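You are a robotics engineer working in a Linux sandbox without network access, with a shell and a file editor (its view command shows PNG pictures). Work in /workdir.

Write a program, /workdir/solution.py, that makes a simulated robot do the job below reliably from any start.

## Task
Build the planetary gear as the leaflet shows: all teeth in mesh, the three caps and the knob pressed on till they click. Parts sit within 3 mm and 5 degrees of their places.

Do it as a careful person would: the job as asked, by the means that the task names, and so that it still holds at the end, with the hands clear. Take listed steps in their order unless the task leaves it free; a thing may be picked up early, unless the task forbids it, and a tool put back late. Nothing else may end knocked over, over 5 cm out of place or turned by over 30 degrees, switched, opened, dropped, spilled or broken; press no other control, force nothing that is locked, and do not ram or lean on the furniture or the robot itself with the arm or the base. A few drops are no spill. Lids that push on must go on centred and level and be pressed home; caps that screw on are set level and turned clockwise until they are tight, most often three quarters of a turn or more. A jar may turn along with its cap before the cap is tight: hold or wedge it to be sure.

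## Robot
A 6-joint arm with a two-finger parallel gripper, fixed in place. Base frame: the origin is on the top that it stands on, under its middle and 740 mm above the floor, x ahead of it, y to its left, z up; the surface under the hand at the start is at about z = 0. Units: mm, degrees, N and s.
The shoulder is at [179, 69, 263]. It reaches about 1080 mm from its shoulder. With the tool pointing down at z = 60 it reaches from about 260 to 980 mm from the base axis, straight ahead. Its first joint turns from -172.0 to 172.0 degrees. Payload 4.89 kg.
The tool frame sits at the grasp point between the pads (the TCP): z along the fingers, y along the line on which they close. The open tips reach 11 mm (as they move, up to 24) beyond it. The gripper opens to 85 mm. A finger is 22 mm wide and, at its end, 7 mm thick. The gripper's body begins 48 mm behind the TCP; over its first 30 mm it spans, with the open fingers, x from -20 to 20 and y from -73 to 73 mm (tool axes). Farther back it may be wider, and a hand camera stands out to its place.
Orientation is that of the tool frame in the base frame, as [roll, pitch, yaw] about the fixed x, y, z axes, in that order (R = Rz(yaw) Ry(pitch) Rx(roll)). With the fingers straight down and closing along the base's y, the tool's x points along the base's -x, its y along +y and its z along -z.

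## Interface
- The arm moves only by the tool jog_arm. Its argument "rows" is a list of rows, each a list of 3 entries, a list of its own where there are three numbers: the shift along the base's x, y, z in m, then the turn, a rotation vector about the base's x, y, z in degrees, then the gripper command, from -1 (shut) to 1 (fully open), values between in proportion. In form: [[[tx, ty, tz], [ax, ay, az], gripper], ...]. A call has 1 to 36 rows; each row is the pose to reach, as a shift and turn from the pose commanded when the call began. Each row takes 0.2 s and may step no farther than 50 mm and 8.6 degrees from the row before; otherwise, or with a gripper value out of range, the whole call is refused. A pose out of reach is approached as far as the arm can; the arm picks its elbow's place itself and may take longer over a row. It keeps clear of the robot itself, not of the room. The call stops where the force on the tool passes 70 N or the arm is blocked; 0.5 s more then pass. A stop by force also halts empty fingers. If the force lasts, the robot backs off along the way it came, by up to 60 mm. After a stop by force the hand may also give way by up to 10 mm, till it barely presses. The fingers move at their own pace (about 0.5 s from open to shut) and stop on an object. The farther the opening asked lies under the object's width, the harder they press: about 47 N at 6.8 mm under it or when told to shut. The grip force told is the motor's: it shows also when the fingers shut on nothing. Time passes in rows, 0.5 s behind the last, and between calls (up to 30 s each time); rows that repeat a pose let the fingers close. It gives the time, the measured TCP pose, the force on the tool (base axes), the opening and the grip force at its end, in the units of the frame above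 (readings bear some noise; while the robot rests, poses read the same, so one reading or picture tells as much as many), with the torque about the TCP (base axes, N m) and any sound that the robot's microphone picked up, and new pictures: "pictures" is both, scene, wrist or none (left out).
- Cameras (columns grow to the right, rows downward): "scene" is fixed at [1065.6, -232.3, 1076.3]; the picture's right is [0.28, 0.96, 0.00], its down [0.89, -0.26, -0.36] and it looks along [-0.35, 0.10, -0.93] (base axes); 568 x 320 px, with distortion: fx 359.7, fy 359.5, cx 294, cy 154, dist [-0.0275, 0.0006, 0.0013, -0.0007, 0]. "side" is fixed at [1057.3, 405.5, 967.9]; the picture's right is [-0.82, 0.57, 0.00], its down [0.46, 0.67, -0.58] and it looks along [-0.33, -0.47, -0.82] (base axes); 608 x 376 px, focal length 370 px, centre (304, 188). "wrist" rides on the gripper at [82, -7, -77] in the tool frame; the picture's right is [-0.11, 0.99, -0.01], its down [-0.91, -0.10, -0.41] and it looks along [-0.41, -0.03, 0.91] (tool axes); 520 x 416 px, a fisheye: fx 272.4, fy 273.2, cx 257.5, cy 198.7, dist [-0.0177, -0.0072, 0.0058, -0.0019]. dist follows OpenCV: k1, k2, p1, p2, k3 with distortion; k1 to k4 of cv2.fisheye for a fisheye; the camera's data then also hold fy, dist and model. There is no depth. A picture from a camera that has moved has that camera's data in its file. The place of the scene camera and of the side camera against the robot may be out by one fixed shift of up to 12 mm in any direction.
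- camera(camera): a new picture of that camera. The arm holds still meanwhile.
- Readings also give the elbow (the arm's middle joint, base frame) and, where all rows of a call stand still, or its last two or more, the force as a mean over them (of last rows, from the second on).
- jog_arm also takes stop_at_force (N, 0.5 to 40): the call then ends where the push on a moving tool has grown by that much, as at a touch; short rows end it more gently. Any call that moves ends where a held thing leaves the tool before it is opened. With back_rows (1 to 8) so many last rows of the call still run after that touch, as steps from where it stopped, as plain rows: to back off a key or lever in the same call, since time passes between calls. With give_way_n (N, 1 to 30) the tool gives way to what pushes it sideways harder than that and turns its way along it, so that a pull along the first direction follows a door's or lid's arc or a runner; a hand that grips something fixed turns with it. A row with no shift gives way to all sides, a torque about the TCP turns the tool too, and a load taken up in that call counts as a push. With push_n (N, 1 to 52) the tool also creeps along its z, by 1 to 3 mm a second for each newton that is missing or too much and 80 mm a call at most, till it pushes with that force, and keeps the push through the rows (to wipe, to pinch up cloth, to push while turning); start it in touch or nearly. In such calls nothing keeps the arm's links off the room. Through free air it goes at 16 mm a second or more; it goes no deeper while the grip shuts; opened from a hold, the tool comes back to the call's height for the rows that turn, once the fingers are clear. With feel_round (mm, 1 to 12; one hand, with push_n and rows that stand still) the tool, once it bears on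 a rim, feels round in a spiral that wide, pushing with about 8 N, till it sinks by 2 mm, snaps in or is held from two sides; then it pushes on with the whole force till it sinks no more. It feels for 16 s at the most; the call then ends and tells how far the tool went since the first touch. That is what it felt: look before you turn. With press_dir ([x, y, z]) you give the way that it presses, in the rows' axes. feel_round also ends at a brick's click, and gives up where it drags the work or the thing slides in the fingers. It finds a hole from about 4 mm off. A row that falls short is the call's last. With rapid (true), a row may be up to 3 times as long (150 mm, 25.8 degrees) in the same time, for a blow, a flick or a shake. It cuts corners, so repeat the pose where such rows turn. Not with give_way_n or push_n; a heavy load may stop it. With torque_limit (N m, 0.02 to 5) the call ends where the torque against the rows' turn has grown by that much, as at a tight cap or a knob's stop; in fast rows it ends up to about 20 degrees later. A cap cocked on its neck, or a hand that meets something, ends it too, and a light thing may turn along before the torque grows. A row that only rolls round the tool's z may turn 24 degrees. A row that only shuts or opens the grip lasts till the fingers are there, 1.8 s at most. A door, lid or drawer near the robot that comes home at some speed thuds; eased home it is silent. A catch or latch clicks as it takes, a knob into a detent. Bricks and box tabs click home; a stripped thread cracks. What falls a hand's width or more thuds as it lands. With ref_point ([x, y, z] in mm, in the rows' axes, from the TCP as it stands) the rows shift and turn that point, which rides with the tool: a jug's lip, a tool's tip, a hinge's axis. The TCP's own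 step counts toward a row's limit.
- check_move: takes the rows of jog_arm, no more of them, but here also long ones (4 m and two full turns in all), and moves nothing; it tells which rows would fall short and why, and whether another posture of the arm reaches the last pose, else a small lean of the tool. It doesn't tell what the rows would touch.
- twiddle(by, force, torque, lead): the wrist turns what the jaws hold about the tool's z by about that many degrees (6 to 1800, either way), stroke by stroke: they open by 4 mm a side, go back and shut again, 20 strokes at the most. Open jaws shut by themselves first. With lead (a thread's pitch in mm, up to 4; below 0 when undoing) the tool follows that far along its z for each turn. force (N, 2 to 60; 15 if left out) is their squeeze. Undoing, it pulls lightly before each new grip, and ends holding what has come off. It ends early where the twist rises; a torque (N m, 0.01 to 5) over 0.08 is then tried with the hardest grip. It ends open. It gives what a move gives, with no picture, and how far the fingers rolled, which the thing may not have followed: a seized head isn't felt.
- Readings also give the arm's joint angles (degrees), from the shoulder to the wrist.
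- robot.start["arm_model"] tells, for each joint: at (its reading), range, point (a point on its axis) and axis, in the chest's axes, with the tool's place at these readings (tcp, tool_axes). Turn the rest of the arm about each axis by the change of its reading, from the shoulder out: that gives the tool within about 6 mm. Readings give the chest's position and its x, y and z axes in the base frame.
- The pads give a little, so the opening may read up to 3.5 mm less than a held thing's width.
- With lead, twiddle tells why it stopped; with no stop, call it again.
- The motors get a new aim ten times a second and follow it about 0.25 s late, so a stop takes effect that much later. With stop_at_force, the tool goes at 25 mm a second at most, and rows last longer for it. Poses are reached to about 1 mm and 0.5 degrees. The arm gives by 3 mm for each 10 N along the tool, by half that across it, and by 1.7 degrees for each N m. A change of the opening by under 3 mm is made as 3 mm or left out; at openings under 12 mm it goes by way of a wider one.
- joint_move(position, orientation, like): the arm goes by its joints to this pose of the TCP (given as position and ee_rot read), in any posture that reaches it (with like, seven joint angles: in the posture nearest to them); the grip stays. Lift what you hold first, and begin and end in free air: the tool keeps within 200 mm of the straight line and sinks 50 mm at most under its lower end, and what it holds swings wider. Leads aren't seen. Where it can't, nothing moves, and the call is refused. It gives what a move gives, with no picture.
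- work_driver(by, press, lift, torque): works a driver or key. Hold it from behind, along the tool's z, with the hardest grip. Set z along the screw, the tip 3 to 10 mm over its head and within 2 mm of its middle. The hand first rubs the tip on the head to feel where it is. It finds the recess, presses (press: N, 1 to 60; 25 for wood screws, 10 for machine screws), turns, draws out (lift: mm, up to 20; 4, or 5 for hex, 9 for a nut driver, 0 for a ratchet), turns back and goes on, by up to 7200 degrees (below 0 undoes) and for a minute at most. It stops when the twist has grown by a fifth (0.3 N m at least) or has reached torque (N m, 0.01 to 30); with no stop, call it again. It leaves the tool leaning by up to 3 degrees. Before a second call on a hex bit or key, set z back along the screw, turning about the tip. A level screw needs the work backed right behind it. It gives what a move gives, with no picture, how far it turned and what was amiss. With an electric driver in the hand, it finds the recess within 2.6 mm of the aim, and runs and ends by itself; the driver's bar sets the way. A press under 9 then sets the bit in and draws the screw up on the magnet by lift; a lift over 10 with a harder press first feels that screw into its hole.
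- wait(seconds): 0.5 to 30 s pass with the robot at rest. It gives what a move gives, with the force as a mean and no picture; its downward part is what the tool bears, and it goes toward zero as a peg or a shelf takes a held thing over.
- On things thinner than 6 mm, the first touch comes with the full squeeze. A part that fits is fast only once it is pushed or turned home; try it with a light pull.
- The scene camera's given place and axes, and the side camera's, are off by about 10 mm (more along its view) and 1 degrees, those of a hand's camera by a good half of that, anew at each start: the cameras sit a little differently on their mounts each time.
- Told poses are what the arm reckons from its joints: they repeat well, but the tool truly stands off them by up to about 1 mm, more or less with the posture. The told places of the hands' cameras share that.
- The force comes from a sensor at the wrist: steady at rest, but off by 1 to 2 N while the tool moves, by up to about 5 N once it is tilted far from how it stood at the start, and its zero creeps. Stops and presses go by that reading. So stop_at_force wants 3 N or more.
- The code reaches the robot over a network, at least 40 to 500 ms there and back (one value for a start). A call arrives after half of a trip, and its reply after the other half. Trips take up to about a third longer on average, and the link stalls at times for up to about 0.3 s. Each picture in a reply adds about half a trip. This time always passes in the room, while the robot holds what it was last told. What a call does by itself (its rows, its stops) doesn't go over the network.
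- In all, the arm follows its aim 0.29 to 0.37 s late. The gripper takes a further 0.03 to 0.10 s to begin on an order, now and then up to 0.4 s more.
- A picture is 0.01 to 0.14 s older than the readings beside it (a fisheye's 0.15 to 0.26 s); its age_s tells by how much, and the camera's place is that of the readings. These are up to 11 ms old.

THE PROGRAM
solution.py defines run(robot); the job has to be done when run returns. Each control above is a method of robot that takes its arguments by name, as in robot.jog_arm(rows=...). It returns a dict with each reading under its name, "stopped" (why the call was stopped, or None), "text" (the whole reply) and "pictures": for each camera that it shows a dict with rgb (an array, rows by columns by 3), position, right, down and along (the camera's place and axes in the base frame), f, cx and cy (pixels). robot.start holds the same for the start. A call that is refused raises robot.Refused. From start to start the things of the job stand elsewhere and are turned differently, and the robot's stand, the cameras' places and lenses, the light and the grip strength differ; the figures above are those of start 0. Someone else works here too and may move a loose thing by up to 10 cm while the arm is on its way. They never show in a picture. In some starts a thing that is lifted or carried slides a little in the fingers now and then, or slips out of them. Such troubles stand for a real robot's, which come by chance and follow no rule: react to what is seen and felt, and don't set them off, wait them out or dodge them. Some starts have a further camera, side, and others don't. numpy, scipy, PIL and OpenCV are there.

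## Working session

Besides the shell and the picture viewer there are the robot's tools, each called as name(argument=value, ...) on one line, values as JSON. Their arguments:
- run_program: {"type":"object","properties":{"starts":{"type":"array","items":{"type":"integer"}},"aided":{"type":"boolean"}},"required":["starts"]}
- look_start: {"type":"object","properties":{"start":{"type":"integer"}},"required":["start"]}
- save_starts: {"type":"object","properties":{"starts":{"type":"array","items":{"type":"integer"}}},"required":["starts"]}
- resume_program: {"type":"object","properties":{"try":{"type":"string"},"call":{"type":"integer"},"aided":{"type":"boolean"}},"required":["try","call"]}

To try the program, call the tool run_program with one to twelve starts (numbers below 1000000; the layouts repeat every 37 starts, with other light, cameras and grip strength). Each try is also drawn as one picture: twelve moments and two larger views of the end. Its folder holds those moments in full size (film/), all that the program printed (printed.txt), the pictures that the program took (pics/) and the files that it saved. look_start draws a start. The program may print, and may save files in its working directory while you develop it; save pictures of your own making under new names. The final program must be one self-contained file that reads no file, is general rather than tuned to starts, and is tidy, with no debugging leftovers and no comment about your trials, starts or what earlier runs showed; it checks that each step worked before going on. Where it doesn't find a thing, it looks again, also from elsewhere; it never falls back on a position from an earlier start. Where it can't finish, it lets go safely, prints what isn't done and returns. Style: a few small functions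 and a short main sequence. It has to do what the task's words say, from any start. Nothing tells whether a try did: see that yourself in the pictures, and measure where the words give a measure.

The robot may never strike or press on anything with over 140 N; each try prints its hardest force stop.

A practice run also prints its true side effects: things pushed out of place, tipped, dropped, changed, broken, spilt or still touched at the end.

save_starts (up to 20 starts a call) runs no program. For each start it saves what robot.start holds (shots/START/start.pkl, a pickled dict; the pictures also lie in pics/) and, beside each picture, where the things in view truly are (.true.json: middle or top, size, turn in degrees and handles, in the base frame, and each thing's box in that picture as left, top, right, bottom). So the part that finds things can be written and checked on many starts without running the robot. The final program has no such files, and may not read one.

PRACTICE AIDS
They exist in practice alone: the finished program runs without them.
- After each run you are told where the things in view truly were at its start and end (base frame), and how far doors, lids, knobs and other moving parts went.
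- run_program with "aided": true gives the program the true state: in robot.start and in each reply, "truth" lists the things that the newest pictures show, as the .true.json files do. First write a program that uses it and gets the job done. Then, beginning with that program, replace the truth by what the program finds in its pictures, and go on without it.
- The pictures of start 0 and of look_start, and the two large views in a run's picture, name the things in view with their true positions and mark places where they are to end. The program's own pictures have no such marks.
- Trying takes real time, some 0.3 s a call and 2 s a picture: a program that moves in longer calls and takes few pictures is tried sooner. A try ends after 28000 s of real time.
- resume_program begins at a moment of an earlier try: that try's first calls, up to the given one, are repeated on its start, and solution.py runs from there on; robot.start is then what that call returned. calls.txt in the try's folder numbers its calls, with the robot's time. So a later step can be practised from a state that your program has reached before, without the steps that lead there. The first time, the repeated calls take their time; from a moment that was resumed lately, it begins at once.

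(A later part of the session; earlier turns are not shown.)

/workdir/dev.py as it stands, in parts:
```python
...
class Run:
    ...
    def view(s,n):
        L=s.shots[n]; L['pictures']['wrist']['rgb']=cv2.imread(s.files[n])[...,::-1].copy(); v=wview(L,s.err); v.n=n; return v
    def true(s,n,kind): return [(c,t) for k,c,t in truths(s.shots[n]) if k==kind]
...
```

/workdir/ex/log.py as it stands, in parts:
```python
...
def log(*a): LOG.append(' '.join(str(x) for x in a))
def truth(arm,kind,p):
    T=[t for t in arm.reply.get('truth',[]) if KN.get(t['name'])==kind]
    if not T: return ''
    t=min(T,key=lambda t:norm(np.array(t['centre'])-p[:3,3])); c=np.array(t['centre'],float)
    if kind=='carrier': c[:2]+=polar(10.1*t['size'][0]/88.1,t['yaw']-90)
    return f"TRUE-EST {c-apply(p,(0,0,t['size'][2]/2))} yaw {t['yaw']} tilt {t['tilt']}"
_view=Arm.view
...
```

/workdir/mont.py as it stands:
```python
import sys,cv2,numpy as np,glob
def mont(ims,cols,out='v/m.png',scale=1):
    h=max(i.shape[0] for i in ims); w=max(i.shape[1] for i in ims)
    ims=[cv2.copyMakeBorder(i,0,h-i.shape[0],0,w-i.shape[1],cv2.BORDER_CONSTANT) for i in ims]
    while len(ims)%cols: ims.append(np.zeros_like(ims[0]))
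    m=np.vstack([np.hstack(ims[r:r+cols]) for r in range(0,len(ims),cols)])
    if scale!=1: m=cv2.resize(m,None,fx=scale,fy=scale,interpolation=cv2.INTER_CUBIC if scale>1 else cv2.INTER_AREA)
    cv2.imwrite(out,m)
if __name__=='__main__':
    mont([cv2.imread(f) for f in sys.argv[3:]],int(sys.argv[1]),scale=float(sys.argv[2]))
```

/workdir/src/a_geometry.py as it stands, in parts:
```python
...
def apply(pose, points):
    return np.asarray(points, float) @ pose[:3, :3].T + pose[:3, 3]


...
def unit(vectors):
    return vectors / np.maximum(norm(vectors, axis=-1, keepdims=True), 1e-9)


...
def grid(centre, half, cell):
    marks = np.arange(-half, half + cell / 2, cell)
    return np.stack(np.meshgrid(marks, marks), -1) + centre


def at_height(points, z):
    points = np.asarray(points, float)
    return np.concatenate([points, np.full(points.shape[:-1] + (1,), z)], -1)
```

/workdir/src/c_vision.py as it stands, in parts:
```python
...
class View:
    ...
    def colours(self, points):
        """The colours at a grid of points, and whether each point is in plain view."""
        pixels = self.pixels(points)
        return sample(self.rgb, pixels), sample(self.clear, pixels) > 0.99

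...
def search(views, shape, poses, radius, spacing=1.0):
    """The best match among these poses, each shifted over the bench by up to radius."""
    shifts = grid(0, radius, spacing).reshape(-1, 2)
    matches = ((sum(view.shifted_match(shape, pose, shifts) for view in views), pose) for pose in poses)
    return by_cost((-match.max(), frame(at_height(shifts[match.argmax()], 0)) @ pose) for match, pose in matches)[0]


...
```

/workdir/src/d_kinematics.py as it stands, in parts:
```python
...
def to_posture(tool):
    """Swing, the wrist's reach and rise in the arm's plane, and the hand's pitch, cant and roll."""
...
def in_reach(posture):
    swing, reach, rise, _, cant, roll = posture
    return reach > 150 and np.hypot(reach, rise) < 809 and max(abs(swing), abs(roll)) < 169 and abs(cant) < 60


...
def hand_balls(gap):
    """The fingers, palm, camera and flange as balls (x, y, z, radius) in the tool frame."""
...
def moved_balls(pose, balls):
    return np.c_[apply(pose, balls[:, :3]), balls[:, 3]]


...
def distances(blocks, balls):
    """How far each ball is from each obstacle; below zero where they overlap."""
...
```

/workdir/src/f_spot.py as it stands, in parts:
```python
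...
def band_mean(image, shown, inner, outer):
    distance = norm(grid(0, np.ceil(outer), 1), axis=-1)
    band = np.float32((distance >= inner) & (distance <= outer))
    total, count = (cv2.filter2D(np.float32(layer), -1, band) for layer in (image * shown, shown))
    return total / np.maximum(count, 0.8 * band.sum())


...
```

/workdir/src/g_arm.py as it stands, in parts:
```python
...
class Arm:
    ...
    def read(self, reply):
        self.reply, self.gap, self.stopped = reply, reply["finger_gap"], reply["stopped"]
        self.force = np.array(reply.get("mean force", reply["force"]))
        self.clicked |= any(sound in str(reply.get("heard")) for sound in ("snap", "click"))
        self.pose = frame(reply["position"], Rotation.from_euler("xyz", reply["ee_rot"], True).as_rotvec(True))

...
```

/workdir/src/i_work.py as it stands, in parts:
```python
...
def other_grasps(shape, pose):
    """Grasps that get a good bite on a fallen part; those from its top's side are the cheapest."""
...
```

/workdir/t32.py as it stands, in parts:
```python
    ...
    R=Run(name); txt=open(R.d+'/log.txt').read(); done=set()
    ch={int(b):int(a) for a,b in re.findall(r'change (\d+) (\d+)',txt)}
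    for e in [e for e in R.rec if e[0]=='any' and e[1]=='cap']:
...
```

run_program(starts=[17,23,7,10,11,15,18,21,22,26], aided=true)

```text
start 17: the program ran to its end; ended at 1115 s after 663 calls; force stops 0; side effects: none; picture: runs/021_start17/film.png
truly, at the start (base frame, mm): ring gear middle [254.0, 796.0, 3.0], turned -71.0 degrees; planet gear middle [307.0, 226.0, 9.0], turned 96.0 degrees; planet gear middle [291.0, 436.0, 9.0], turned -91.0 degrees; planet gear middle [213.0, 388.0, 9.0], turned 150.0 degrees; sun gear middle [96.0, 605.0, 30.0], turned -22.0 degrees; planet carrier middle [-11.0, 399.0, 1.0], turned 3.0 degrees; axle cap middle [50.0, 532.0, 4.0], turned 176.0 degrees; axle cap middle [277.0, 966.0, 4.0], turned 77.0 degrees; axle cap middle [43.0, 761.0, 4.0], turned 20.0 degrees; drive knob middle [323.0, 316.0, 8.0], turned 168.0 degrees; gear leaflet middle [503.0, 580.0, 121.0], turned -82.0 degrees
truly, at the end (base frame, mm): ring gear middle [219.0, 603.0, 15.0], turned -134.0 degrees; planet gear middle [201.0, 568.0, 21.0], turned -176.0 degrees; planet gear middle [259.0, 604.0, 21.0], turned -56.0 degrees; planet gear middle [198.0, 637.0, 21.0], turned 137.0 degrees; sun gear middle [220.0, 604.0, 41.0], turned -46.0 degrees; planet carrier middle [215.0, 612.0, 39.0], turned 32.0 degrees; axle cap middle [259.0, 605.0, 52.0], turned -45.0 degrees; axle cap middle [201.0, 568.0, 52.0], turned -55.0 degrees; axle cap middle [199.0, 637.0, 52.0], turned -58.0 degrees; drive knob middle [220.0, 604.0, 77.0], turned -164.0 degrees; gear leaflet middle [503.0, 580.0, 121.0], turned -82.0 degrees
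Going on with the cap: the part slipped out of the fingers.
Going on with the cap: the cap has to be stood upright first.
Going on with the cap: the cap has to be stood upright first.
Going on with the cap: the part slipped out of the fingers.
Going on with the cap: the cap was hemmed in.
Going on with the cap: the cap has moved.
Going on with the cap: the cap has to be stood upright first.
Going on with the cap: the cap has to be stood upright first.
Going on with the cap: the cap has moved.
The planetary gear is built.

start 23: the program ran to its end; ended at 1089 s after 598 calls; force stops 0; side effects: none; picture: runs/021_start23/film.png
truly, at the start (base frame, mm): ring gear middle [837.0, -399.0, 3.0], turned 120.0 degrees; planet gear middle [828.0, -265.0, 8.0], turned -169.0 degrees; planet gear middle [401.0, -399.0, 8.0], turned -175.0 degrees; planet gear middle [584.0, -131.0, 8.0], turned -44.0 degrees; sun gear middle [678.0, -135.0, 28.0], turned -110.0 degrees; planet carrier middle [105.0, -404.0, 1.0], turned 147.0 degrees; axle cap middle [680.0, -193.0, 4.0], turned 80.0 degrees; axle cap middle [236.0, -142.0, 4.0], turned 168.0 degrees; axle cap middle [911.0, -219.0, 4.0], turned 151.0 degrees; drive knob middle [452.0, -142.0, 7.0], turned -138.0 degrees; gear leaflet middle [510.0, -557.0, 134.0], turned -179.0 degrees
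truly, at the end (base frame, mm): ring gear middle [538.0, -279.0, 14.0], turned 133.0 degrees; planet gear middle [504.0, -261.0, 20.0], turned -105.0 degrees; planet gear middle [570.0, -259.0, 20.0], turned -131.0 degrees; planet gear middle [538.0, -317.0, 20.0], turned -152.0 degrees; sun gear middle [537.0, -279.0, 40.0], turned -128.0 degrees; planet carrier middle [537.0, -289.0, 37.0], turned -179.0 degrees; axle cap middle [539.0, -240.0, 15.0], turned -176.0 degrees; axle cap middle [236.0, -142.0, 4.0], turned 168.0 degrees; axle cap middle [911.0, -219.0, 4.0], turned 151.0 degrees; drive knob middle [452.0, -142.0, 7.0], turned -138.0 degrees; gear leaflet middle [510.0, -557.0, 134.0], turned -179.0 degrees
Going on with the carrier: the part slipped out of the fingers.
Going on with the carrier: the part slipped out of the fingers.
Going on with the cap: the part slipped out of the fingers.
Going on with the cap: the fingers did not get hold of the part.
Going on with the cap: the fingers did not get hold of the part.
Going on with the cap: the fingers met something beside the part.
Going on with the cap: the fingers did not get hold of the part.
Going on with the cap: the cap was hemmed in.
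Going on with the cap: the fingers did not get hold of the part.
Going on with the cap: the cap was hemmed in.
Going on with the cap: the cap was hemmed in.
Going on with the cap: the cap was hemmed in.
Going on with the cap: the cap was hemmed in.
^^^^^^^^^^^^^^^^
RuntimeError: harness: step takes too long

start 7: the program ran to its end; ended at 976 s after 536 calls; force stops 0; side effects: none; picture: runs/021_start7/film.png
truly, at the start (base frame, mm): ring gear middle [427.0, -794.0, 0.0], turned -60.0 degrees; planet gear middle [210.0, -345.0, 5.0], turned 164.0 degrees; planet gear middle [30.0, -608.0, 5.0], turned -37.0 degrees; planet gear middle [57.0, -489.0, 5.0], turned -151.0 degrees; sun gear middle [149.0, -470.0, 25.0], turned 168.0 degrees; planet carrier middle [-23.0, -276.0, -2.0], turned -161.0 degrees; axle cap middle [289.0, -829.0, 0.0], turned -153.0 degrees; axle cap middle [290.0, -723.0, 0.0], turned 20.0 degrees; axle cap middle [344.0, -561.0, 0.0], turned -131.0 degrees; drive knob middle [183.0, -707.0, 5.0], turned -79.0 degrees
truly, at the end (base frame, mm): ring gear middle [215.0, -591.0, 11.0], turned -74.0 degrees; planet gear middle [204.0, -554.0, 17.0], turned 70.0 degrees; planet gear middle [252.0, -601.0, 17.0], turned -23.0 degrees; planet gear middle [187.0, -619.0, 17.0], turned 168.0 degrees; sun gear middle [214.0, -591.0, 37.0], turned 179.0 degrees; planet carrier middle [224.0, -594.0, 34.0], turned -104.0 degrees; axle cap middle [289.0, -829.0, 0.0], turned -153.0 degrees; axle cap middle [290.0, -723.0, 0.0], turned 20.0 degrees; axle cap middle [242.0, -562.0, 12.0], turned 155.0 degrees; drive knob middle [183.0, -707.0, 5.0], turned -79.0 degrees; gear leaflet middle [30.0, -805.0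, 124.0], turned 133.0 degrees
Going on with the cap: the part slipped out of the fingers.
Going on with the cap: the cap was hemmed in.
Going on with the cap: the cap was hemmed in.
Going on with the cap: the cap was hemmed in.
Going on with the cap: the cap was hemmed in.
Going on with the cap: the cap was hemmed in.
Going on with the cap: the cap was hemmed in.
Going on with the cap: the fingers met something beside the part.
Going on with the cap: the fingers met something beside the part.
Going on with the cap: the cap was hemmed in.
^^^^^^^^^^^^^^^^
RuntimeError: harness: step takes too long

start 10: the program ran to its end; ended at 1469 s after 829 calls; force stops 0; side effects: none; picture: runs/021_start10/film.png
truly, at the start (base frame, mm): ring gear middle [563.0, -372.0, 0.0], turned -152.0 degrees; planet gear middle [775.0, 200.0, 7.0], turned -93.0 degrees; planet gear middle [615.0, 94.0, 7.0], turned 52.0 degrees; planet gear middle [802.0, 309.0, 7.0], turned -5.0 degrees; sun gear middle [817.0, -90.0, 28.0], turned -105.0 degrees; planet carrier middle [583.0, 277.0, -2.0], turned -140.0 degrees; axle cap middle [748.0, -312.0, 1.0], turned -159.0 degrees; axle cap middle [678.0, -218.0, 1.0], turned 10.0 degrees; axle cap middle [869.0, -289.0, 1.0], turned 6.0 degrees; drive knob middle [553.0, 41.0, 5.0], turned -139.0 degrees; gear leaflet middle [398.0, -22.0, 126.0], turned 84.0 degrees
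truly, at the end (base frame, mm): ring gear middle [675.0, -49.0, 13.0], turned -42.0 degrees; planet gear middle [693.0, -88.0, 19.0], turned -34.0 degrees; planet gear middle [634.0, -45.0, 19.0], turned 12.0 degrees; planet gear middle [700.0, -15.0, 19.0], turned -56.0 degrees; sun gear middle [676.0, -50.0, 41.0], turned -106.0 degrees; planet carrier middle [680.0, -59.0, 38.0], turned -156.0 degrees; axle cap middle [693.0, -88.0, 52.0], turned -143.0 degrees; axle cap middle [634.0, -45.0, 52.0], turned 93.0 degrees; axle cap middle [653.0, -85.0, 14.0], turned 105.0 degrees; drive knob middle [553.0, 41.0, 5.0], turned -139.0 degrees; gear leaflet middle [398.0, -22.0, 126.0], turned 84.0 degrees
Going on with the planet: the planet has moved.
Going on with the planet: the part slipped out of the fingers.
Going on with the cap: the part slipped out of the fingers.
Going on with the cap: the cap was hemmed in.
Going on with the cap: the cap has to be stood upright first.
Going on with the cap: the cap has to be stood upright first.
Going on with the cap: the part slipped out of the fingers.
Going on with the cap: no cap is in sight.
Going on with the cap: no cap is in sight.
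Going on with the cap: no cap is in sight.
Going on with the cap: no cap is in sight.
Going on with the cap: no cap is in sight.
^^^^^^^^^^^^^^^^
RuntimeError: harness: step takes too long

start 11: the program ran to its end; ended at 1270 s after 634 calls; force stops 0; side effects: none; picture: runs/021_start11/film.png
truly, at the start (base frame, mm): ring gear middle [874.0, -188.0, -1.0], turned -62.0 degrees; planet gear middle [473.0, 49.0, 5.0], turned -29.0 degrees; planet gear middle [291.0, -243.0, 5.0], turned -65.0 degrees; planet gear middle [483.0, -350.0, 5.0], turned 99.0 degrees; sun gear middle [728.0, -182.0, 26.0], turned -110.0 degrees; planet carrier middle [266.0, -375.0, -3.0], turned -98.0 degrees; axle cap middle [612.0, -358.0, 0.0], turned 119.0 degrees; axle cap middle [714.0, -250.0, 0.0], turned -22.0 degrees; axle cap middle [746.0, -342.0, 0.0], turned -73.0 degrees; drive knob middle [475.0, -77.0, 4.0], turned 17.0 degrees
truly, at the end (base frame, mm): ring gear middle [556.0, -209.0, 11.0], turned -152.0 degrees; planet gear middle [519.0, -192.0, 17.0], turned 4.0 degrees; planet gear middle [589.0, -185.0, 17.0], turned -93.0 degrees; planet gear middle [559.0, -249.0, 17.0], turned 170.0 degrees; sun gear middle [556.0, -209.0, 39.0], turned -104.0 degrees; planet carrier middle [564.0, -203.0, 36.0], turned -55.0 degrees; axle cap middle [559.0, -249.0, 49.0], turned 69.0 degrees; axle cap middle [588.0, -185.0, 49.0], turned 66.0 degrees; axle cap middle [518.0, -192.0, 49.0], turned -15.0 degrees; drive knob middle [556.0, -209.0, 75.0], turned -7.0 degrees; gear leaflet middle [569.0, -501.0, 125.0], turned -176.0 degrees
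Going on with the cap: the part slipped out of the fingers.
Going on with the cap: the part slipped out of the fingers.
Going on with the cap: the cap was hemmed in.
Going on with the cap: the cap was hemmed in.
Going on with the cap: the fingers met something beside the part.
Going on with the cap: the cap has to be stood upright first.
Going on with the cap: the cap has to be stood upright first.
Going on with the cap: the cap has to be stood upright first.
The planetary gear is built.

start 15: the program ran to its end; ended at 1290 s after 730 calls; force stops 0; side effects: none; picture: runs/021_start15/film.png
truly, at the start (base frame, mm): ring gear middle [698.0, -48.0, 3.0], turned -147.0 degrees; planet gear middle [579.0, 457.0, 9.0], turned -34.0 degrees; planet gear middle [780.0, 568.0, 9.0], turned 53.0 degrees; planet gear middle [830.0, 688.0, 9.0], turned 45.0 degrees; sun gear middle [863.0, 174.0, 31.0], turned -5.0 degrees; planet carrier middle [599.0, 611.0, 1.0], turned -142.0 degrees; axle cap middle [938.0, 104.0, 4.0], turned 62.0 degrees; axle cap middle [877.0, 327.0, 4.0], turned -92.0 degrees; axle cap middle [704.0, 129.0, 4.0], turned -13.0 degrees; drive knob middle [931.0, 525.0, 8.0], turned 0.0 degrees; gear leaflet middle [445.0, 171.0, 122.0], turned 88.0 degrees
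truly, at the end (base frame, mm): ring gear middle [732.0, 300.0, 15.0], turned 155.0 degrees; planet gear middle [690.0, 298.0, 22.0], turned -3.0 degrees; planet gear middle [754.0, 265.0, 22.0], turned 21.0 degrees; planet gear middle [752.0, 337.0, 22.0], turned -74.0 degrees; sun gear middle [732.0, 300.0, 43.0], turned -6.0 degrees; planet carrier middle [738.0, 291.0, 41.0], turned -148.0 degrees; axle cap middle [754.0, 264.0, 54.0], turned 47.0 degrees; axle cap middle [752.0, 337.0, 54.0], turned -167.0 degrees; axle cap middle [690.0, 299.0, 54.0], turned -112.0 degrees; drive knob middle [732.0, 300.0, 80.0], turned 1.0 degrees; gear leaflet middle [445.0, 171.0, 122.0], turned 88.0 degrees
Going on with the carrier: the carrier has moved.
Going on with the cap: the part slipped out of the fingers.
Going on with the cap: the cap was hemmed in.
Going on with the cap: the cap was hemmed in.
Going on with the cap: the cap was hemmed in.
Going on with the cap: the cap was hemmed in.
Going on with the cap: the cap was hemmed in.
Going on with the cap: the cap has to be stood upright first.
Going on with the cap: the cap has to be stood upright first.
Going on with the cap: the part slipped out of the fingers.
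Going on with the cap: the cap has to be stood upright first.
The planetary gear is built.

start 18: the program ran to its end; ended at 1042 s after 516 calls; force stops 0; side effects: none; picture: runs/021_start18/film.png
truly, at the start (base frame, mm): ring gear middle [668.0, -95.0, 5.0], turned 45.0 degrees; planet gear middle [730.0, 449.0, 11.0], turned 109.0 degrees; planet gear middle [629.0, 752.0, 11.0], turned 66.0 degrees; planet gear middle [901.0, 568.0, 11.0], turned 67.0 degrees; sun gear middle [779.0, 146.0, 31.0], turned -167.0 degrees; planet carrier middle [436.0, 624.0, 3.0], turned 23.0 degrees; axle cap middle [646.0, 187.0, 6.0], turned -90.0 degrees; axle cap middle [571.0, 417.0, 6.0], turned -42.0 degrees; axle cap middle [833.0, 27.0, 6.0], turned -141.0 degrees; drive knob middle [616.0, 154.0, 10.0], turned 133.0 degrees; gear leaflet middle [374.0, 199.0, 135.0], turned 92.0 degrees
truly, at the end (base frame, mm): ring gear middle [664.0, 288.0, 17.0], turned 155.0 degrees; planet gear middle [625.0, 287.0, 23.0], turned 50.0 degrees; planet gear middle [684.0, 322.0, 23.0], turned 49.0 degrees; planet gear middle [685.0, 254.0, 23.0], turned 121.0 degrees; sun gear middle [665.0, 288.0, 43.0], turned -164.0 degrees; planet carrier middle [669.0, 297.0, 41.0], turned -29.0 degrees; axle cap middle [646.0, 187.0, 6.0], turned -90.0 degrees; axle cap middle [644.0, 250.0, 18.0], turned 163.0 degrees; axle cap middle [833.0, 27.0, 6.0], turned -141.0 degrees; drive knob middle [616.0, 154.0, 10.0], turned 133.0 degrees; gear leaflet middle [374.0, 199.0, 135.0], turned 92.0 degrees
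Going on with the cap: the part slipped out of the fingers.
Going on with the cap: the cap was hemmed in.
Going on with the cap: the cap was hemmed in.
Going on with the cap: the cap was hemmed in.
Going on with the cap: the cap was hemmed in.
Going on with the cap: the cap was hemmed in.
Going on with the cap: the cap was hemmed in.
Going on with the cap: the cap was hemmed in.
Going on with the cap: the cap was hemmed in.
Going on with the cap: the cap was hemmed in.
^^^^^^^^^^^^^^^^
RuntimeError: harness: step takes too long

start 21: the program ran to its end; ended at 1157 s after 679 calls; force stops 0; side effects: none; picture: runs/021_start21/film.png
truly, at the start (base frame, mm): ring gear middle [644.0, 45.0, -2.0], turned 98.0 degrees; planet gear middle [856.0, 341.0, 4.0], turned 177.0 degrees; planet gear middle [808.0, 425.0, 4.0], turned 13.0 degrees; planet gear middle [640.0, 421.0, 4.0], turned -99.0 degrees; sun gear middle [544.0, 349.0, 25.0], turned 20.0 degrees; planet carrier middle [659.0, 537.0, -4.0], turned 122.0 degrees; axle cap middle [783.0, -35.0, -1.0], turned 162.0 degrees; axle cap middle [680.0, 700.0, -1.0], turned 110.0 degrees; axle cap middle [836.0, 214.0, -1.0], turned 162.0 degrees; drive knob middle [759.0, 126.0, 3.0], turned 165.0 degrees; gear leaflet middle [412.0, 311.0, 114.0], turned 88.0 degrees
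truly, at the end (base frame, mm): ring gear middle [697.0, 275.0, 10.0], turned 149.0 degrees; planet gear middle [719.0, 241.0, 16.0], turned 173.0 degrees; planet gear middle [717.0, 312.0, 16.0], turned -19.0 degrees; planet gear middle [656.0, 274.0, 16.0], turned 173.0 degrees; sun gear middle [697.0, 275.0, 37.0], turned 15.0 degrees; planet carrier middle [687.0, 275.0, 35.0], turned 93.0 degrees; axle cap middle [657.0, 273.0, 48.0], turned 47.0 degrees; axle cap middle [720.0, 241.0, 48.0], turned 158.0 degrees; axle cap middle [674.0, 322.0, 11.0], turned 163.0 degrees; drive knob middle [759.0, 126.0, 3.0], turned 165.0 degrees; gear leaflet middle [412.0, 311.0, 114.0], turned 88.0 degrees
Going on with the cap: the part slipped out of the fingers.
Going on with the cap: no cap is in sight.
Going on with the cap: no cap is in sight.
Going on with the cap: no cap is in sight.
Going on with the cap: no cap is in sight.
Going on with the cap: no cap is in sight.
^^^^^^^^^^^^^^^^
RuntimeError: harness: step takes too long

start 22: the program ran to its end; ended at 1607 s after 705 calls; force stops 0; side effects: none; picture: runs/021_start22/film.png
truly, at the start (base frame, mm): ring gear middle [176.0, -712.0, 6.0], turned -156.0 degrees; planet gear middle [611.0, -523.0, 12.0], turned 179.0 degrees; planet gear middle [818.0, -388.0, 12.0], turned -60.0 degrees; planet gear middle [703.0, -408.0, 12.0], turned -78.0 degrees; sun gear middle [124.0, -884.0, 33.0], turned 26.0 degrees; planet carrier middle [590.0, -431.0, 4.0], turned -157.0 degrees; axle cap middle [422.0, -799.0, 7.0], turned -135.0 degrees; axle cap middle [277.0, -854.0, 7.0], turned -115.0 degrees; axle cap middle [647.0, -619.0, 7.0], turned 63.0 degrees; drive knob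 middle [567.0, -672.0, 11.0], turned 21.0 degrees; gear leaflet middle [263.0, -365.0, 142.0], turned 43.0 degrees
truly, at the end (base frame, mm): ring gear middle [435.0, -586.0, 18.0], turned -50.0 degrees; planet gear middle [409.0, -555.0, 24.0], turned -171.0 degrees; planet gear middle [476.0, -578.0, 24.0], turned -101.0 degrees; planet gear middle [423.0, -624.0, 24.0], turned -174.0 degrees; sun gear middle [436.0, -585.0, 45.0], turned 30.0 degrees; planet carrier middle [446.0, -583.0, 42.0], turned -78.0 degrees; axle cap middle [476.0, -578.0, 55.0], turned 80.0 degrees; axle cap middle [423.0, -624.0, 55.0], turned -98.0 degrees; axle cap middle [409.0, -555.0, 55.0], turned 42.0 degrees; drive knob middle [436.0, -585.0, 81.0], turned 17.0 degrees; gear leaflet middle [263.0, -365.0, 142.0], turned 43.0 degrees
Going on with the ring: the ring does not go down on its seat.
Going on with the ring: the part slipped out of the fingers.
Going on with the cap: the part slipped out of the fingers.
Going on with the cap: the cap has to be stood upright first.
Going on with the cap: the part slipped out of the fingers.
Going on with the cap: the cap has to be stood upright first.
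Going on with the cap: the cap has to be stood upright first.
Going on with the cap: the part slipped out of the fingers.
Going on with the cap: the cap has to be stood upright first.
Going on with the cap: the cap has to be stood upright first.
The planetary gear is built.

start 26: the program ran to its end; ended at 1388 s after 812 calls; force stops 0; side effects: none; picture: runs/021_start26/film.png
truly, at the start (base frame, mm): ring gear middle [800.0, -336.0, -2.0], turned 175.0 degrees; planet gear middle [292.0, -107.0, 4.0], turned -176.0 degrees; planet gear middle [366.0, -328.0, 4.0], turned 77.0 degrees; planet gear middle [514.0, -458.0, 4.0], turned -93.0 degrees; sun gear middle [569.0, -146.0, 26.0], turned 152.0 degrees; planet carrier middle [226.0, -393.0, -4.0], turned 132.0 degrees; axle cap middle [610.0, -178.0, -1.0], turned -62.0 degrees; axle cap middle [792.0, -121.0, -1.0], turned -79.0 degrees; axle cap middle [645.0, -442.0, -1.0], turned -149.0 degrees; drive knob middle [392.0, -236.0, 3.0], turned -116.0 degrees
truly, at the end (base frame, mm): ring gear middle [553.0, -310.0, 10.0], turned 148.0 degrees; planet gear middle [517.0, -286.0, 16.0], turned -174.0 degrees; planet gear middle [590.0, -290.0, 16.0], turned 89.0 degrees; planet gear middle [551.0, -351.0, 16.0], turned -80.0 degrees; sun gear middle [553.0, -309.0, 38.0], turned 159.0 degrees; planet carrier middle [552.0, -320.0, 35.0], turned 177.0 degrees; axle cap middle [590.0, -290.0, 49.0], turned -89.0 degrees; axle cap middle [513.0, -320.0, 11.0], turned -19.0 degrees; axle cap middle [550.0, -351.0, 49.0], turned -148.0 degrees; drive knob middle [392.0, -236.0, 3.0], turned -116.0 degrees; gear leaflet middle [566.0, -591.0, 118.0], turned -180.0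 degrees
Going on with the cap: the part slipped out of the fingers.
Going on with the cap: the cap has to be stood upright first.
Going on with the cap: the cap has to be stood upright first.
Going on with the cap: the part slipped out of the fingers.
Going on with the cap: no cap is in sight.
Going on with the cap: no cap is in sight.
Going on with the cap: no cap is in sight.
Going on with the cap: no cap is in sight.
Going on with the cap: no cap is in sight.
Going on with the cap: no cap is in sight.
^^^^^^^^^^^^^^^^
RuntimeError: harness: step takes too long
```

```bash
cd /workdir && for s in 18 7; do echo == $s; awk '/HARNESS/{f=1} f' runs/021_start$s/log.txt | grep -E "any way|chosen|draw|gripped" | cut -c1-150 | sed 's/TRUE-EST//; s/  */ /g' | head -26; done; for s in 10 21 26; do echo == $s; grep -E "^  change|any way|no cap" runs/021_start$s/log.txt | tail -9 | cut -c1-150 | sed 's/TRUE-EST//; s/  */ /g'; done; echo; sed -n '/STEP/,/STEP.*planet/p' runs/021_start22/log.txt | head -40 | cut -c1-220 | sed 's/TRUE-EST//; s/  */ /g'
```

```text
== 18
 any way 48 (651.81,235.45,18.51) yaw -21.3 tilt 90.3 0.32 [-0.19 -1.09 -0.47] yaw -19.0 tilt 90
 chosen 0 139 0 [ 9.9 532.15 30.25 0. -0. 69.9 ] 0
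 draw [-10. 8. 0.] [-11.39 3.55 0. ] [-0.2 0.8 2.8] None
 draw [-0.4 0.2 5.2]
 drawn [-0.1 -1. 5.4] None
 any way 57 (638.87,244.59,18.35) yaw -30.4 tilt 90.9 0.38 [-0.37 -1.18 -0.23] yaw 161.0 tilt 90
 chosen 0 117 0 [ 11.23 518.22 30.1 -0. -0. 131.23] 0
 draw [2. 0. 0.] [ 1.8 -0.59 0. ] [-0.4 0.2 3.4] None
 draw [-0.6 0. 5.7]
 drawn [-0.5 -0.5 5.4] None
 any way 66 (641.97,243.98,18.33) yaw 170.8 tilt 91.2 0.39 [-0.47 -1.57 -0.16] yaw 162.0 tilt 90
 chosen 0 116 0 [ 11.08 521.61 30.08 -0. -0. 131.08] 0
 draw [0. 0. 0.] [0. 0. 0.] [-0.5 0.3 0.8] 1
 draw [-0.4 0.3 2.9]
 drawn [-0.65 0.21 2.84] None
 any way 75 (642.15,244.25,18.54) yaw 165.3 tilt 90.4 0.37 [-0.57 -1.87 -0.49] yaw 162.0 tilt 90
 chosen 0 116 0 [ 11.11 521.83 30.29 -0. -0. 131.11] 0
 draw [0. 0. 0.] [0. 0. 0.] [-0.4 0.1 2.7] None
 draw [-0.3 -0.4 4.9]
 drawn [-0.41 -0.17 5.18] None
 any way 84 (642.28,244.51,18.65) yaw -20.2 tilt 90.7 0.37 [-0.65 -1.15 -0.56] yaw 162.0 tilt 90
 chosen 0 116 0 [ 11.13 522.02 30.39 -0. -0. 131.13] 0
 draw [0. 0. 0.] [0. 0. 0.] [-0.5 0.4 3.1] None
 draw [-0.9 0.5 5.3]
 drawn [-0.78 0.23 5.24] None
 any way 93 (642.82,244.52,18.29) yaw -44.6 tilt 91.5 0.35 [-0.19 -1.16 -0.08] yaw 163.0 tilt 90
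== 7
 any way 48 (236.96,-560.48,11.87) yaw 159.4 tilt 90.8 0.32 [ 0.33 -1.04 0.24] yaw 151.0 tilt 90
 chosen 0 123 0 [-85.44 465.45 23.48 0. -0. 19.56] 0
 draw [ 2. -6. 0.] [ 4.09 -2.33 -0. ] [ 0.2 -0.5 3. ] None
 draw [1. 0. 4.6]
 drawn [1.1 1.1 5.8] None
 any way 57 (237.48,-564.76,12.34) yaw 157.1 tilt 92.5 0.31 [-0.33 -0.67 -0.01] yaw 151.0 tilt 90
 chosen 0 115 0 [-85.33 470.65 23.94 0. -0. 19.67] 0
 draw [ 2. -2. 0.] [ 2.35 -1.41 -0. ] [ 0.3 -0.3 0.9] 1
 draw [0. 0.5 3. ]
 drawn [0.4 0.2 2.6] None
 any way 66 (238.73,-564.25,11.80) yaw 162.5 tilt 91.5 0.31 [-0.32 -1.33 0.4 ] yaw 152.0 tilt 90
 chosen 0 118 0 [-85.27 470.02 23.41 0. -0. 19.73] 0
 draw [ 2. -4. 0.] [ 3.22 -1.76 -0. ] [0.1 0.9 4.3] None
 draw [0.1 1.6 8.1]
 drawn [0.6 1.3 5. ] None
 any way 75 (236.10,-565.37,11.68) yaw -93.0 tilt 90.5 0.3 [-0.43 -0.35 0.38] yaw 151.0 tilt 90
 chosen 0 124 0 [-85.6 469.85 23.29 0. -0. 34.4 ] 0
 draw [ 4. -2. 0.] [ 4.01 -1.99 -0. ] [ 1.2 -0.2 3.3] None
 draw [ 1.1 -0.7 7. ]
 drawn [-0.1 0.1 6.6] None
 any way 84 (238.68,-565.44,12.40) yaw -89.4 tilt 92.4 0.31 [-0.35 -1.09 -0.09] yaw 152.0 tilt 90
 chosen 0 114 0 [-85.23 471.58 24.01 0. -0. 19.77] 0
 draw [ 2. -2. 0.] [ 2.37 -1.33 -0. ] [ 0. -0.5 3.1] None
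 draw [0. 0.8 5.7]
 drawn [0.7 0.6 4.6] None
 any way 93 (239.10,-564.65,12.22) yaw -36.2 tilt 92.2 0.31 [-0.37 -1.09 0.06] yaw 156.0 tilt 90
== 10
 any way 169 (532.96,38.44,4.23) yaw 65.1 tilt 85.7 0.12 [ 92.75 -85.19 47.13] yaw 93.0 tilt 0
TROUBLE no cap is in sight 1222.0 None
 change 57 180 [663.35 -78.9 17.43] 0.1630158 [-10.35 -6.1 -11.93] yaw 105.0 tilt 0
 any way 190 (501.90,44.33,7.80) yaw 126.3 tilt 91.1 0.22 [123.64 -88.52 44.37] yaw 93.0 tilt 0
TROUBLE no cap is in sight 1328.1 None
 change 57 199 [663.35 -78.9 17.43] 0.17535749 [-10.35 -6.1 -11.93] yaw 105.0 tilt 0
 any way 209 (502.97,56.85,2.79) yaw -74.1 tilt 85.3 0.21 [ 122.61 -100.97 48.52] yaw 93.0 tilt 0
 any way 217 (533.69,54.74,3.54) yaw 69.0 tilt 90.2 0.13 [ 108.31 -102.61 48.49] yaw 93.0 tilt 0
TROUBLE no cap is in sight 1458.1 None
== 21
TROUBLE no cap is in sight 717.0 None
 change 39 108 [683.46 319.86 13.88] 0.115398765 [ -9.46 2.14 -10.88] yaw 163.0 tilt 0
TROUBLE no cap is in sight 833.6 None
 change 39 130 [666.41 271.13 13.88] 0.12627657 [-9.41 1.87 26.12] yaw 47.0 tilt 0
TROUBLE no cap is in sight 952.6 None
 change 39 151 [683.54 317.86 13.88] 0.12918204 [ -9.54 4.14 -10.88] yaw 163.0 tilt 0
TROUBLE no cap is in sight 1049.2 None
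 change 39 170 [683.46 319.86 13.88] 0.12662156 [ -9.46 2.14 -10.88] yaw 163.0 tilt 0
TROUBLE no cap is in sight 1145.7 None
== 26
TROUBLE no cap is in sight 960.8 None
 change 39 138 [ 521.01 -311.03 13.76] 0.14780796 [ -8.01 -8.97 -11.26] yaw -19.0 tilt 0
TROUBLE no cap is in sight 1059.5 None
 change 39 156 [ 521.06 -310.03 13.76] 0.1533399 [ -8.06 -9.97 -11.26] yaw -19.0 tilt 0
TROUBLE no cap is in sight 1156.9 None
 change 39 174 [ 516.11 -308.79 13.76] 0.16680098 [ -3.11 -11.21 -11.26] yaw -19.0 tilt 0
TROUBLE no cap is in sight 1263.5 None
 change 39 194 [ 522.01 -311.08 13.76] 0.17762513 [ -9.01 -8.92 -11.26] yaw -19.0 tilt 0
TROUBLE no cap is in sight 1377.3 None

STEP Step(kind='ring', axle=None, height=0, entry=48) 75.2
 loose 10 ring(176,-711)1.5 sun(124,-885)1.3 cap(306,-589)1.0 knob(567,-670)1.4 cap(423,-797)1.5 cap(277,-853)1.4 planet(819,-387)1.5 planet(611,-524)1.4 planet(703,-408)1.4 carrier(586,-422)1.3 cap(648,-619)1.5
 examine 10 (176.22,-711.18,-2.22) yaw 7.5 tilt 0.0 0.34
 chosen 24 76 24 [-88.19 670.73 6.45 -0. -0. 54.34] 0
 part ring 10 11 (175.89,-711.49,-2.06) yaw 7.4 tilt 0.0 0.32 0.31 [ 0.11 -0.51 1.06] yaw -156.0 tilt 0
 still 0.35
 gripped 18.0 18.1 35.1
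 hold 12 [-0.25 -0.02 -0.56 0.04 -0.6 0.38] 0.38 18.0 34.9 [ 0.86 -0.06 0.16] yaw -156.0 tilt 0
 chosen 0 24 24 [-63.72 551.3 19.4 -0.34 -0.2 -36.99] 0
 hold 13 [-0.31 0.26 0.16 -0.19 0.04 0.29] 0.39 18.0 35.6 [-0.5 0.72 0.36] yaw -40.0 tilt 1
 plate seen [ 0.48 -0.36 0.36] [-63.7 550.94 74.39 -0.4 -0.3 -36.79]
 down 0 [ 0.08 -0.16 4.69 -0.39 0.02 0.03] [ 0.2 -0.6 1.7] 18.0 False stopped in row 21: the force on the tool changed by as much 
 ! 52 t 126.2 [465.0, -524.4, 42.1] [179.4, 0.1, 154.2] F [0.3, 0.3, -0.1] gap 18.0 34.9 stopped in row 2: it sank and bears again, or is held from two sides; 
 felt {'mean force': [-0.28, 0.02, 7.36], 'the tool went since the first touch': [-1.6, -0.9, -0.4], 'stopped in row 2': 'it sank and bears again, or is held from two sides; the commanded pose is now the measured one'} 
 down 1 [-0.26 -0.97 2.99 0.42 -0.61 0.63] [-0.4 0. 1.8] 18.0 False stopped in row 4: the force on the tool changed by as much a
 ! 55 t 135.4 [465.5, -522.4, 42.0] [-179.3, -0.2, 155.3] F [0.3, -1.7, 0.3] gap 18.0 35.2 stopped in row 2: it sank and bears again, or is held from two sides; 
 felt {'mean force': [-0.66, 0.79, 6.73], 'the tool went since the first touch': [0.2, 2.4, -0.1], 'stopped in row 2': 'it sank and bears again, or is held from two sides; the commanded pose is now the measured one'} st
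 down 2 [ 0.83 0.06 4.31 -0.48 0.05 1.84] [ 0.3 -0.4 0.7] 18.0 False stopped in row 3: the force on the tool changed by as much a
 ! 58 t 145.8 [463.0, -523.4, 41.3] [-179.6, -0.4, 156.5] F [0.4, 1.4, 0.8] gap 18.0 35.7 stopped in row 2: it sank and bears again, or is held from two sides; 
 felt {'mean force': [-1.07, -0.1, 7.34], 'the tool went since the first touch': [-2.5, -1.1, -0.4], 'stopped in row 2': 'it sank and bears again, or is held from two sides; the commanded pose is now the measured one'} 
 down 3 [-0.72 -1.1 3.37 -0.21 0.15 2.83] [0.3 0.4 0.8] 18.0 False stopped in row 4: the force on the tool changed by as much a
 ! 61 t 154.8 [463.6, -520.9, 41.3] [-178.8, -0.6, 157.3] F [-0.6, -1.2, 0.3] gap 18.0 35.2 stopped in row 2: it sank and bears again, or is held from two sides; 
 felt {'mean force': [-0.18, 1.89, 6.91], 'the tool went since the first touch': [0.8, 2.3, -0.2], 'stopped in row 2': 'it sank and bears again, or is held from two sides; the commanded pose is now the measured one'} st
TROUBLE the ring does not go down on its seat 158.0 None
 chosen 1 8 26 [-88.42 638.11 10.52 0. 0. -28.42] 0
 aside stopped in row 10: the force on the tool changed by as much as was asked; the commanded pose now lies on the row's line, as far along as the tool got [0.2 0.2 1.4] 0.4345981656674762
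 loose 14 ring(154,-769)1.5 knob(569,-671)1.4 sun(124,-885)1.3 cap(278,-855)1.5 cap(424,-798)1.5 carrier(506,-675)0.9 planet(819,-387)1.5 planet(611,-524)1.4 planet(703,-408)1.4 carrier(586,-422)1.3 cap(648,-619)1.5
 seated 15 [ 0.6 -0.85 -0. ] 0.05 [-281.78 -182.61 -10.35] yaw -73.0 tilt 0
 loose 15 carrier(503,-678)1.0 ring(154,-769)1.5 sun(124,-885)1.3 cap(278,-855)1.5 cap(424,-798)1.5 planet(819,-387)1.5 planet(611,-524)1.4 planet(703,-408)1.4 carrier(586,-422)1.3 cap(648,-619)1.5
STEP Step(kind='ring', axle=None, height=0, entry=48) 184.3
 loose 16 ring(154,-768)1.5 sun(124,-885)1.3 cap(278,-854)1.4 carrier(503,-678)1.0 cap(424,-798)1.5 planet(819,-387)1.5 planet(611,-524)1.4 planet(703,-408)1.4 carrier(586,-422)1.3 cap(648,-619)1.5
 examine 16 (153.94,-768.19,-2.22) yaw 4.4 tilt 0.0 0.34
 any way 19 (153.98,-768.18,11.61) yaw 30.1 tilt 179.8 0.34 [0.02 0.16 1.39] yaw -73.0 tilt 0
 chosen 24 75 24 [-97.83 622.77 6.57 -0.13 -0.08 22.09] 0
 part ring 16 20 (154.13,-768.26,-2.14) yaw 30.1 tilt 0.2 0.34 0.31 [-0.13 0.27 1.14] yaw -73.0 tilt 0
 still 0.37
 gripped 18.0 18.1 36.8
 hold 21 [ 0.14 0.47 -0.4 -0.07 -0.48 -0.62] 0.4 18.0 37.3 [-0.53 0.17 0.67] yaw -73.0 tilt 0
 chosen 0 21 24 [-74.29 570.95 19.86 -0.19 -0.06 -3.77] 0
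 ! 98 t 259.2 [159.7, -716.0, 132.1] [180.0, 0.0, 71.0] F [-0.5, 0.3, 0.7] gap 8.4 0.1 stopped in row 4: the held thing left the tool; the commanded pose is 
```

```bash
cd /workdir && cat > t34.py <<'E'
from t19 import *
for name,n in (('021_start18',75),('021_start7',66),('021_start23',None),('021_start15',None)):
    R=Run(name); E=[e for e in R.rec if e[0]=='any' and e[1]=='cap']; e=[x for x in E if x[2][-1]==n][0] if n else E[-1] if '23' in name else E[2]
    fx=list(e[5]); sh=R.shapes['cap']; p=e[4]; m=apply(p,(0,0,sh.height/2)); rad=unit((m-R.plate[:3,3])*(1,1,0)); tan=np.cross((0,0,1),rad)
    print(name,'scale',round(R.scale,3),'r',norm((m-R.plate[:3,3])[:2]).round(1),'axis·rad',(p[:3,2]@rad).round(2))
    O=[o for o in other_grasps(sh,p) if in_reach(to_posture(o.tool))]; B=np.vstack([moved_balls(o.tool,hand_balls(o.gap)) for o in O]); t0=time.time()
    for a in range(-6,10,3):
        row=[]
        for t in range(-9,10,3):
            s=rad*a+tan*t; free=distances(fx,at_height(apply(p,sh.some_rims)+s+(0,0,1),0)).min()>-.5
            row.append('%5.1f'%distances(fx,B+(*s,0)).min(0).reshape(len(O),-1).min(1).max() if free else '    .')
        print(a,*row)
    print(len(O),time.time()-t0)
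E
OMP_NUM_THREADS=1 python3 t34.py
```

```text
021_start18 scale 0.982 r 42.5 axis·rad -0.98
-6     .     .  -1.0  -1.3  -1.7     .     .
-3     .     .   0.0  -0.6  -0.4     .     .
0     .  -0.1  -0.2  -0.9  -0.3  -0.8     .
3  -0.1  -0.1  -0.9  -1.2  -1.5  -1.2  -1.8
6  -0.1  -0.1  -0.2  -0.9  -1.3  -1.7  -1.7
9     .     .     .     .     .     .     .
1147 1.0120210647583008
021_start7 scale 0.965 r 43.1 axis·rad 0.98
-6     .  -0.6  -1.4  -0.3   0.0     .     .
-3  -0.4  -0.2   0.6  -0.3   0.2     .     .
0  -0.5  -0.5  -1.3  -1.8  -1.8  -2.0     .
3  -0.5  -0.5  -1.0  -1.4  -1.4  -1.5     .
6     .     .     .     .     .     .     .
9     .     .     .     .     .     .     .
1109 0.7601580619812012
021_start23 scale 0.959 r 36.3 axis·rad 0.99
-6     .     .     .     .  -2.0     .     .
-3     .     .     .  -0.4  -0.5     .     .
0     .     .     .  -0.6  -0.4   0.3     .
3     .     .     .   0.7   0.5   0.2     .
6     .     .   0.2  -0.6   0.1  -0.6   0.4
9     .   0.4   0.4  -0.2  -0.1  -0.6   0.1
1132 0.6706666946411133
021_start15 scale 1.04 r 51.4 axis·rad 0.86
-6     .   0.5   1.0   1.8   2.3  -0.2  -0.2
-3  -1.7  -1.7  -1.1  -0.6   0.2   0.5  -0.1
0  -2.3  -2.5  -2.1  -2.2  -0.4     .     .
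3     .     .     .     .     .     .     .
6     .     .     .     .     .     .     .
9     .     .     .     .     .     .     .
1080 0.5565340518951416
```

```bash
cd /workdir && cat > t28.py <<'E'
from dev import *
import re
pos=[];neg=[]
for d in sorted(glob.glob('runs/019_start*')+glob.glob('runs/02*_start*')):
    try: txt=open(d+'/log.txt').read()
    except: continue
    prs=re.findall(r'change (\d+) (\d+)',txt)
    if not prs: continue
    R=Run(d[5:]); last=None
    for a,b in prs:
        a,b=int(a),int(b); old_v,view=R.view(a),R.view(b)
        if view.gap<80: continue
        seats=[e[3] for e in R.rec if e[0]=='seated' and e[1]=='cap' and e[2]<b]
        T=[c for j in (b-1,b,b+1) if j<len(R.shots) for c,t in R.true(j,'cap')]
        fitted=[s for s in seats if any(norm(c-apply(s,(0,0,7.5)))<4 for c in T)]
        loose=[c for c in T if all(norm(c-apply(s,(0,0,7.5)))>4 for s in fitted) and np.abs(apply(inv(R.plate),c)[:2]).max()<110]
        ground=apply(R.plate,at_height(grid(0,95*R.scale,1),12))
        (old,was),(new,shown)=old_v.colours(ground),view.colours(ground)
        eye=view.pose[:3,3]
        for s in fitted:
            for z in (2,8,14):
                shown&=norm(np.cross(unit(ground-eye),apply(s,(0,0,z))-eye),axis=-1)>float(sys.argv[2])
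        o,n=np.log(old.max(2)+20),np.log(new.max(2)+20)
        k=int(sys.argv[1]); ratio=cv2.erode(o,np.ones((k,k)))-n
        ch=band_mean(np.clip(ratio-np.median(ratio[shown]),0,.3),shown&was,0,8)
        spot=ground.reshape(-1,3)[ch.argmax()]
        off=min([norm(np.cross(unit(spot-eye),c-eye)) for c in loose],default=99)
        (pos if loose else neg).append((round(float(ch.max()),3),d[7:].replace('_start','.'),b,round(off)))
print(sorted(pos)[:14]); print([p for p in pos if p[3]>8]); print(sorted(neg)[-10:])
E
for a in "3 10" "5 11"; do OMP_NUM_THREADS=1 python3 t28.py $a; echo; done
```

```text
[(0.11, '1.26', 174, 12), (0.114, '1.26', 101, 13), (0.117, '1.26', 156, 13), (0.118, '1.26', 119, 13), (0.119, '1.26', 194, 13), (0.122, '1.21', 108, 7), (0.123, '1.26', 138, 13), (0.126, '1.21', 45, 7), (0.128, '1.21', 63, 7), (0.13, '1.21', 170, 9), (0.131, '1.21', 54, 7), (0.131, '1.21', 151, 8), (0.136, '1.21', 130, 52), (0.139, '1.10', 140, 9)]
[(0.147, '1.10', 119, 10), (0.139, '1.10', 140, 9), (0.139, '1.10', 159, 9), (0.146, '1.10', 180, 10), (0.146, '1.10', 199, 10), (0.285, '1.18', 63, 10), (0.284, '1.18', 72, 11), (0.282, '1.18', 81, 10), (0.286, '1.18', 90, 9), (0.279, '1.18', 108, 9), (0.278, '1.18', 117, 9), (0.136, '1.21', 130, 52), (0.13, '1.21', 170, 9), (0.114, '1.26', 101, 13), (0.118, '1.26', 119, 13), (0.123, '1.26', 138, 13), (0.117, '1.26', 156, 13), (0.11, '1.26', 174, 12), (0.119, '1.26', 194, 13)]
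[(0.115, '0.4', 67, 99), (0.115, '1.22', 107, 99), (0.116, '1.22', 136, 99), (0.126, '9.20', 75, 99), (0.145, '0.19', 78, 99), (0.155, '0.6', 100, 99), (0.156, '0.6', 108, 99), (0.156, '0.6', 118, 99), (0.157, '0.13', 50, 99), (0.231, '9.13', 75, 99)]

[(0.112, '1.26', 174, 12), (0.118, '1.26', 101, 11), (0.118, '1.26', 119, 13), (0.119, '1.26', 194, 13), (0.12, '1.26', 156, 13), (0.121, '1.26', 138, 13), (0.129, '1.21', 108, 9), (0.134, '1.21', 45, 8), (0.134, '1.21', 63, 8), (0.134, '1.21', 130, 53), (0.139, '1.21', 54, 8), (0.139, '1.21', 151, 9), (0.139, '1.21', 170, 9), (0.144, '1.10', 159, 10)]
[(0.238, '9.17', 45, 9), (0.25, '9.17', 72, 9), (0.15, '1.10', 119, 9), (0.145, '1.10', 140, 9), (0.144, '1.10', 159, 10), (0.15, '1.10', 180, 9), (0.15, '1.10', 199, 11), (0.288, '1.18', 63, 10), (0.288, '1.18', 72, 11), (0.29, '1.18', 90, 9), (0.129, '1.21', 108, 9), (0.134, '1.21', 130, 53), (0.139, '1.21', 151, 9), (0.139, '1.21', 170, 9), (0.118, '1.26', 101, 11), (0.118, '1.26', 119, 13), (0.121, '1.26', 138, 13), (0.12, '1.26', 156, 13), (0.112, '1.26', 174, 12), (0.119, '1.26', 194, 13)]
[(0.119, '0.4', 67, 99), (0.131, '1.15', 146, 99), (0.136, '1.10', 101, 99), (0.144, '0.6', 118, 99), (0.146, '0.6', 100, 99), (0.146, '0.6', 108, 99), (0.146, '9.20', 75, 99), (0.148, '0.13', 50, 99), (0.164, '0.19', 78, 99), (0.216, '9.13', 75, 99)]
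```

```bash
cd /workdir && cat > t27.py <<'E'
from dev import *
import re
ims=[[],[],[]]
for name,n in (('021_start26',174),('021_start21',130),('021_start10',140),('020_start19',78),('020_start6',100),('019_start20',75)):
    R=Run(name); txt=open(R.d+'/log.txt').read()
    m=re.search(r'change (\d+) %d '%n,txt); g=apply(R.plate,at_height(grid(0,100,.9),12))
    o,w=[R.view(k).colours(g)[0] for k in (int(m[1]),n)]
    ims[0].append(np.uint8(o[...,::-1])); ims[1].append(np.uint8(w[...,::-1]))
    d=np.log((o.max(2)+20)/(w.max(2)+20)); d-=np.median(d); ims[2].append(np.uint8(np.clip(128-d*300,0,255))[...,None].repeat(3,2))
mont(sum(ims,[]),6)
E
python3 t27.py
```

```text
(no output)
```

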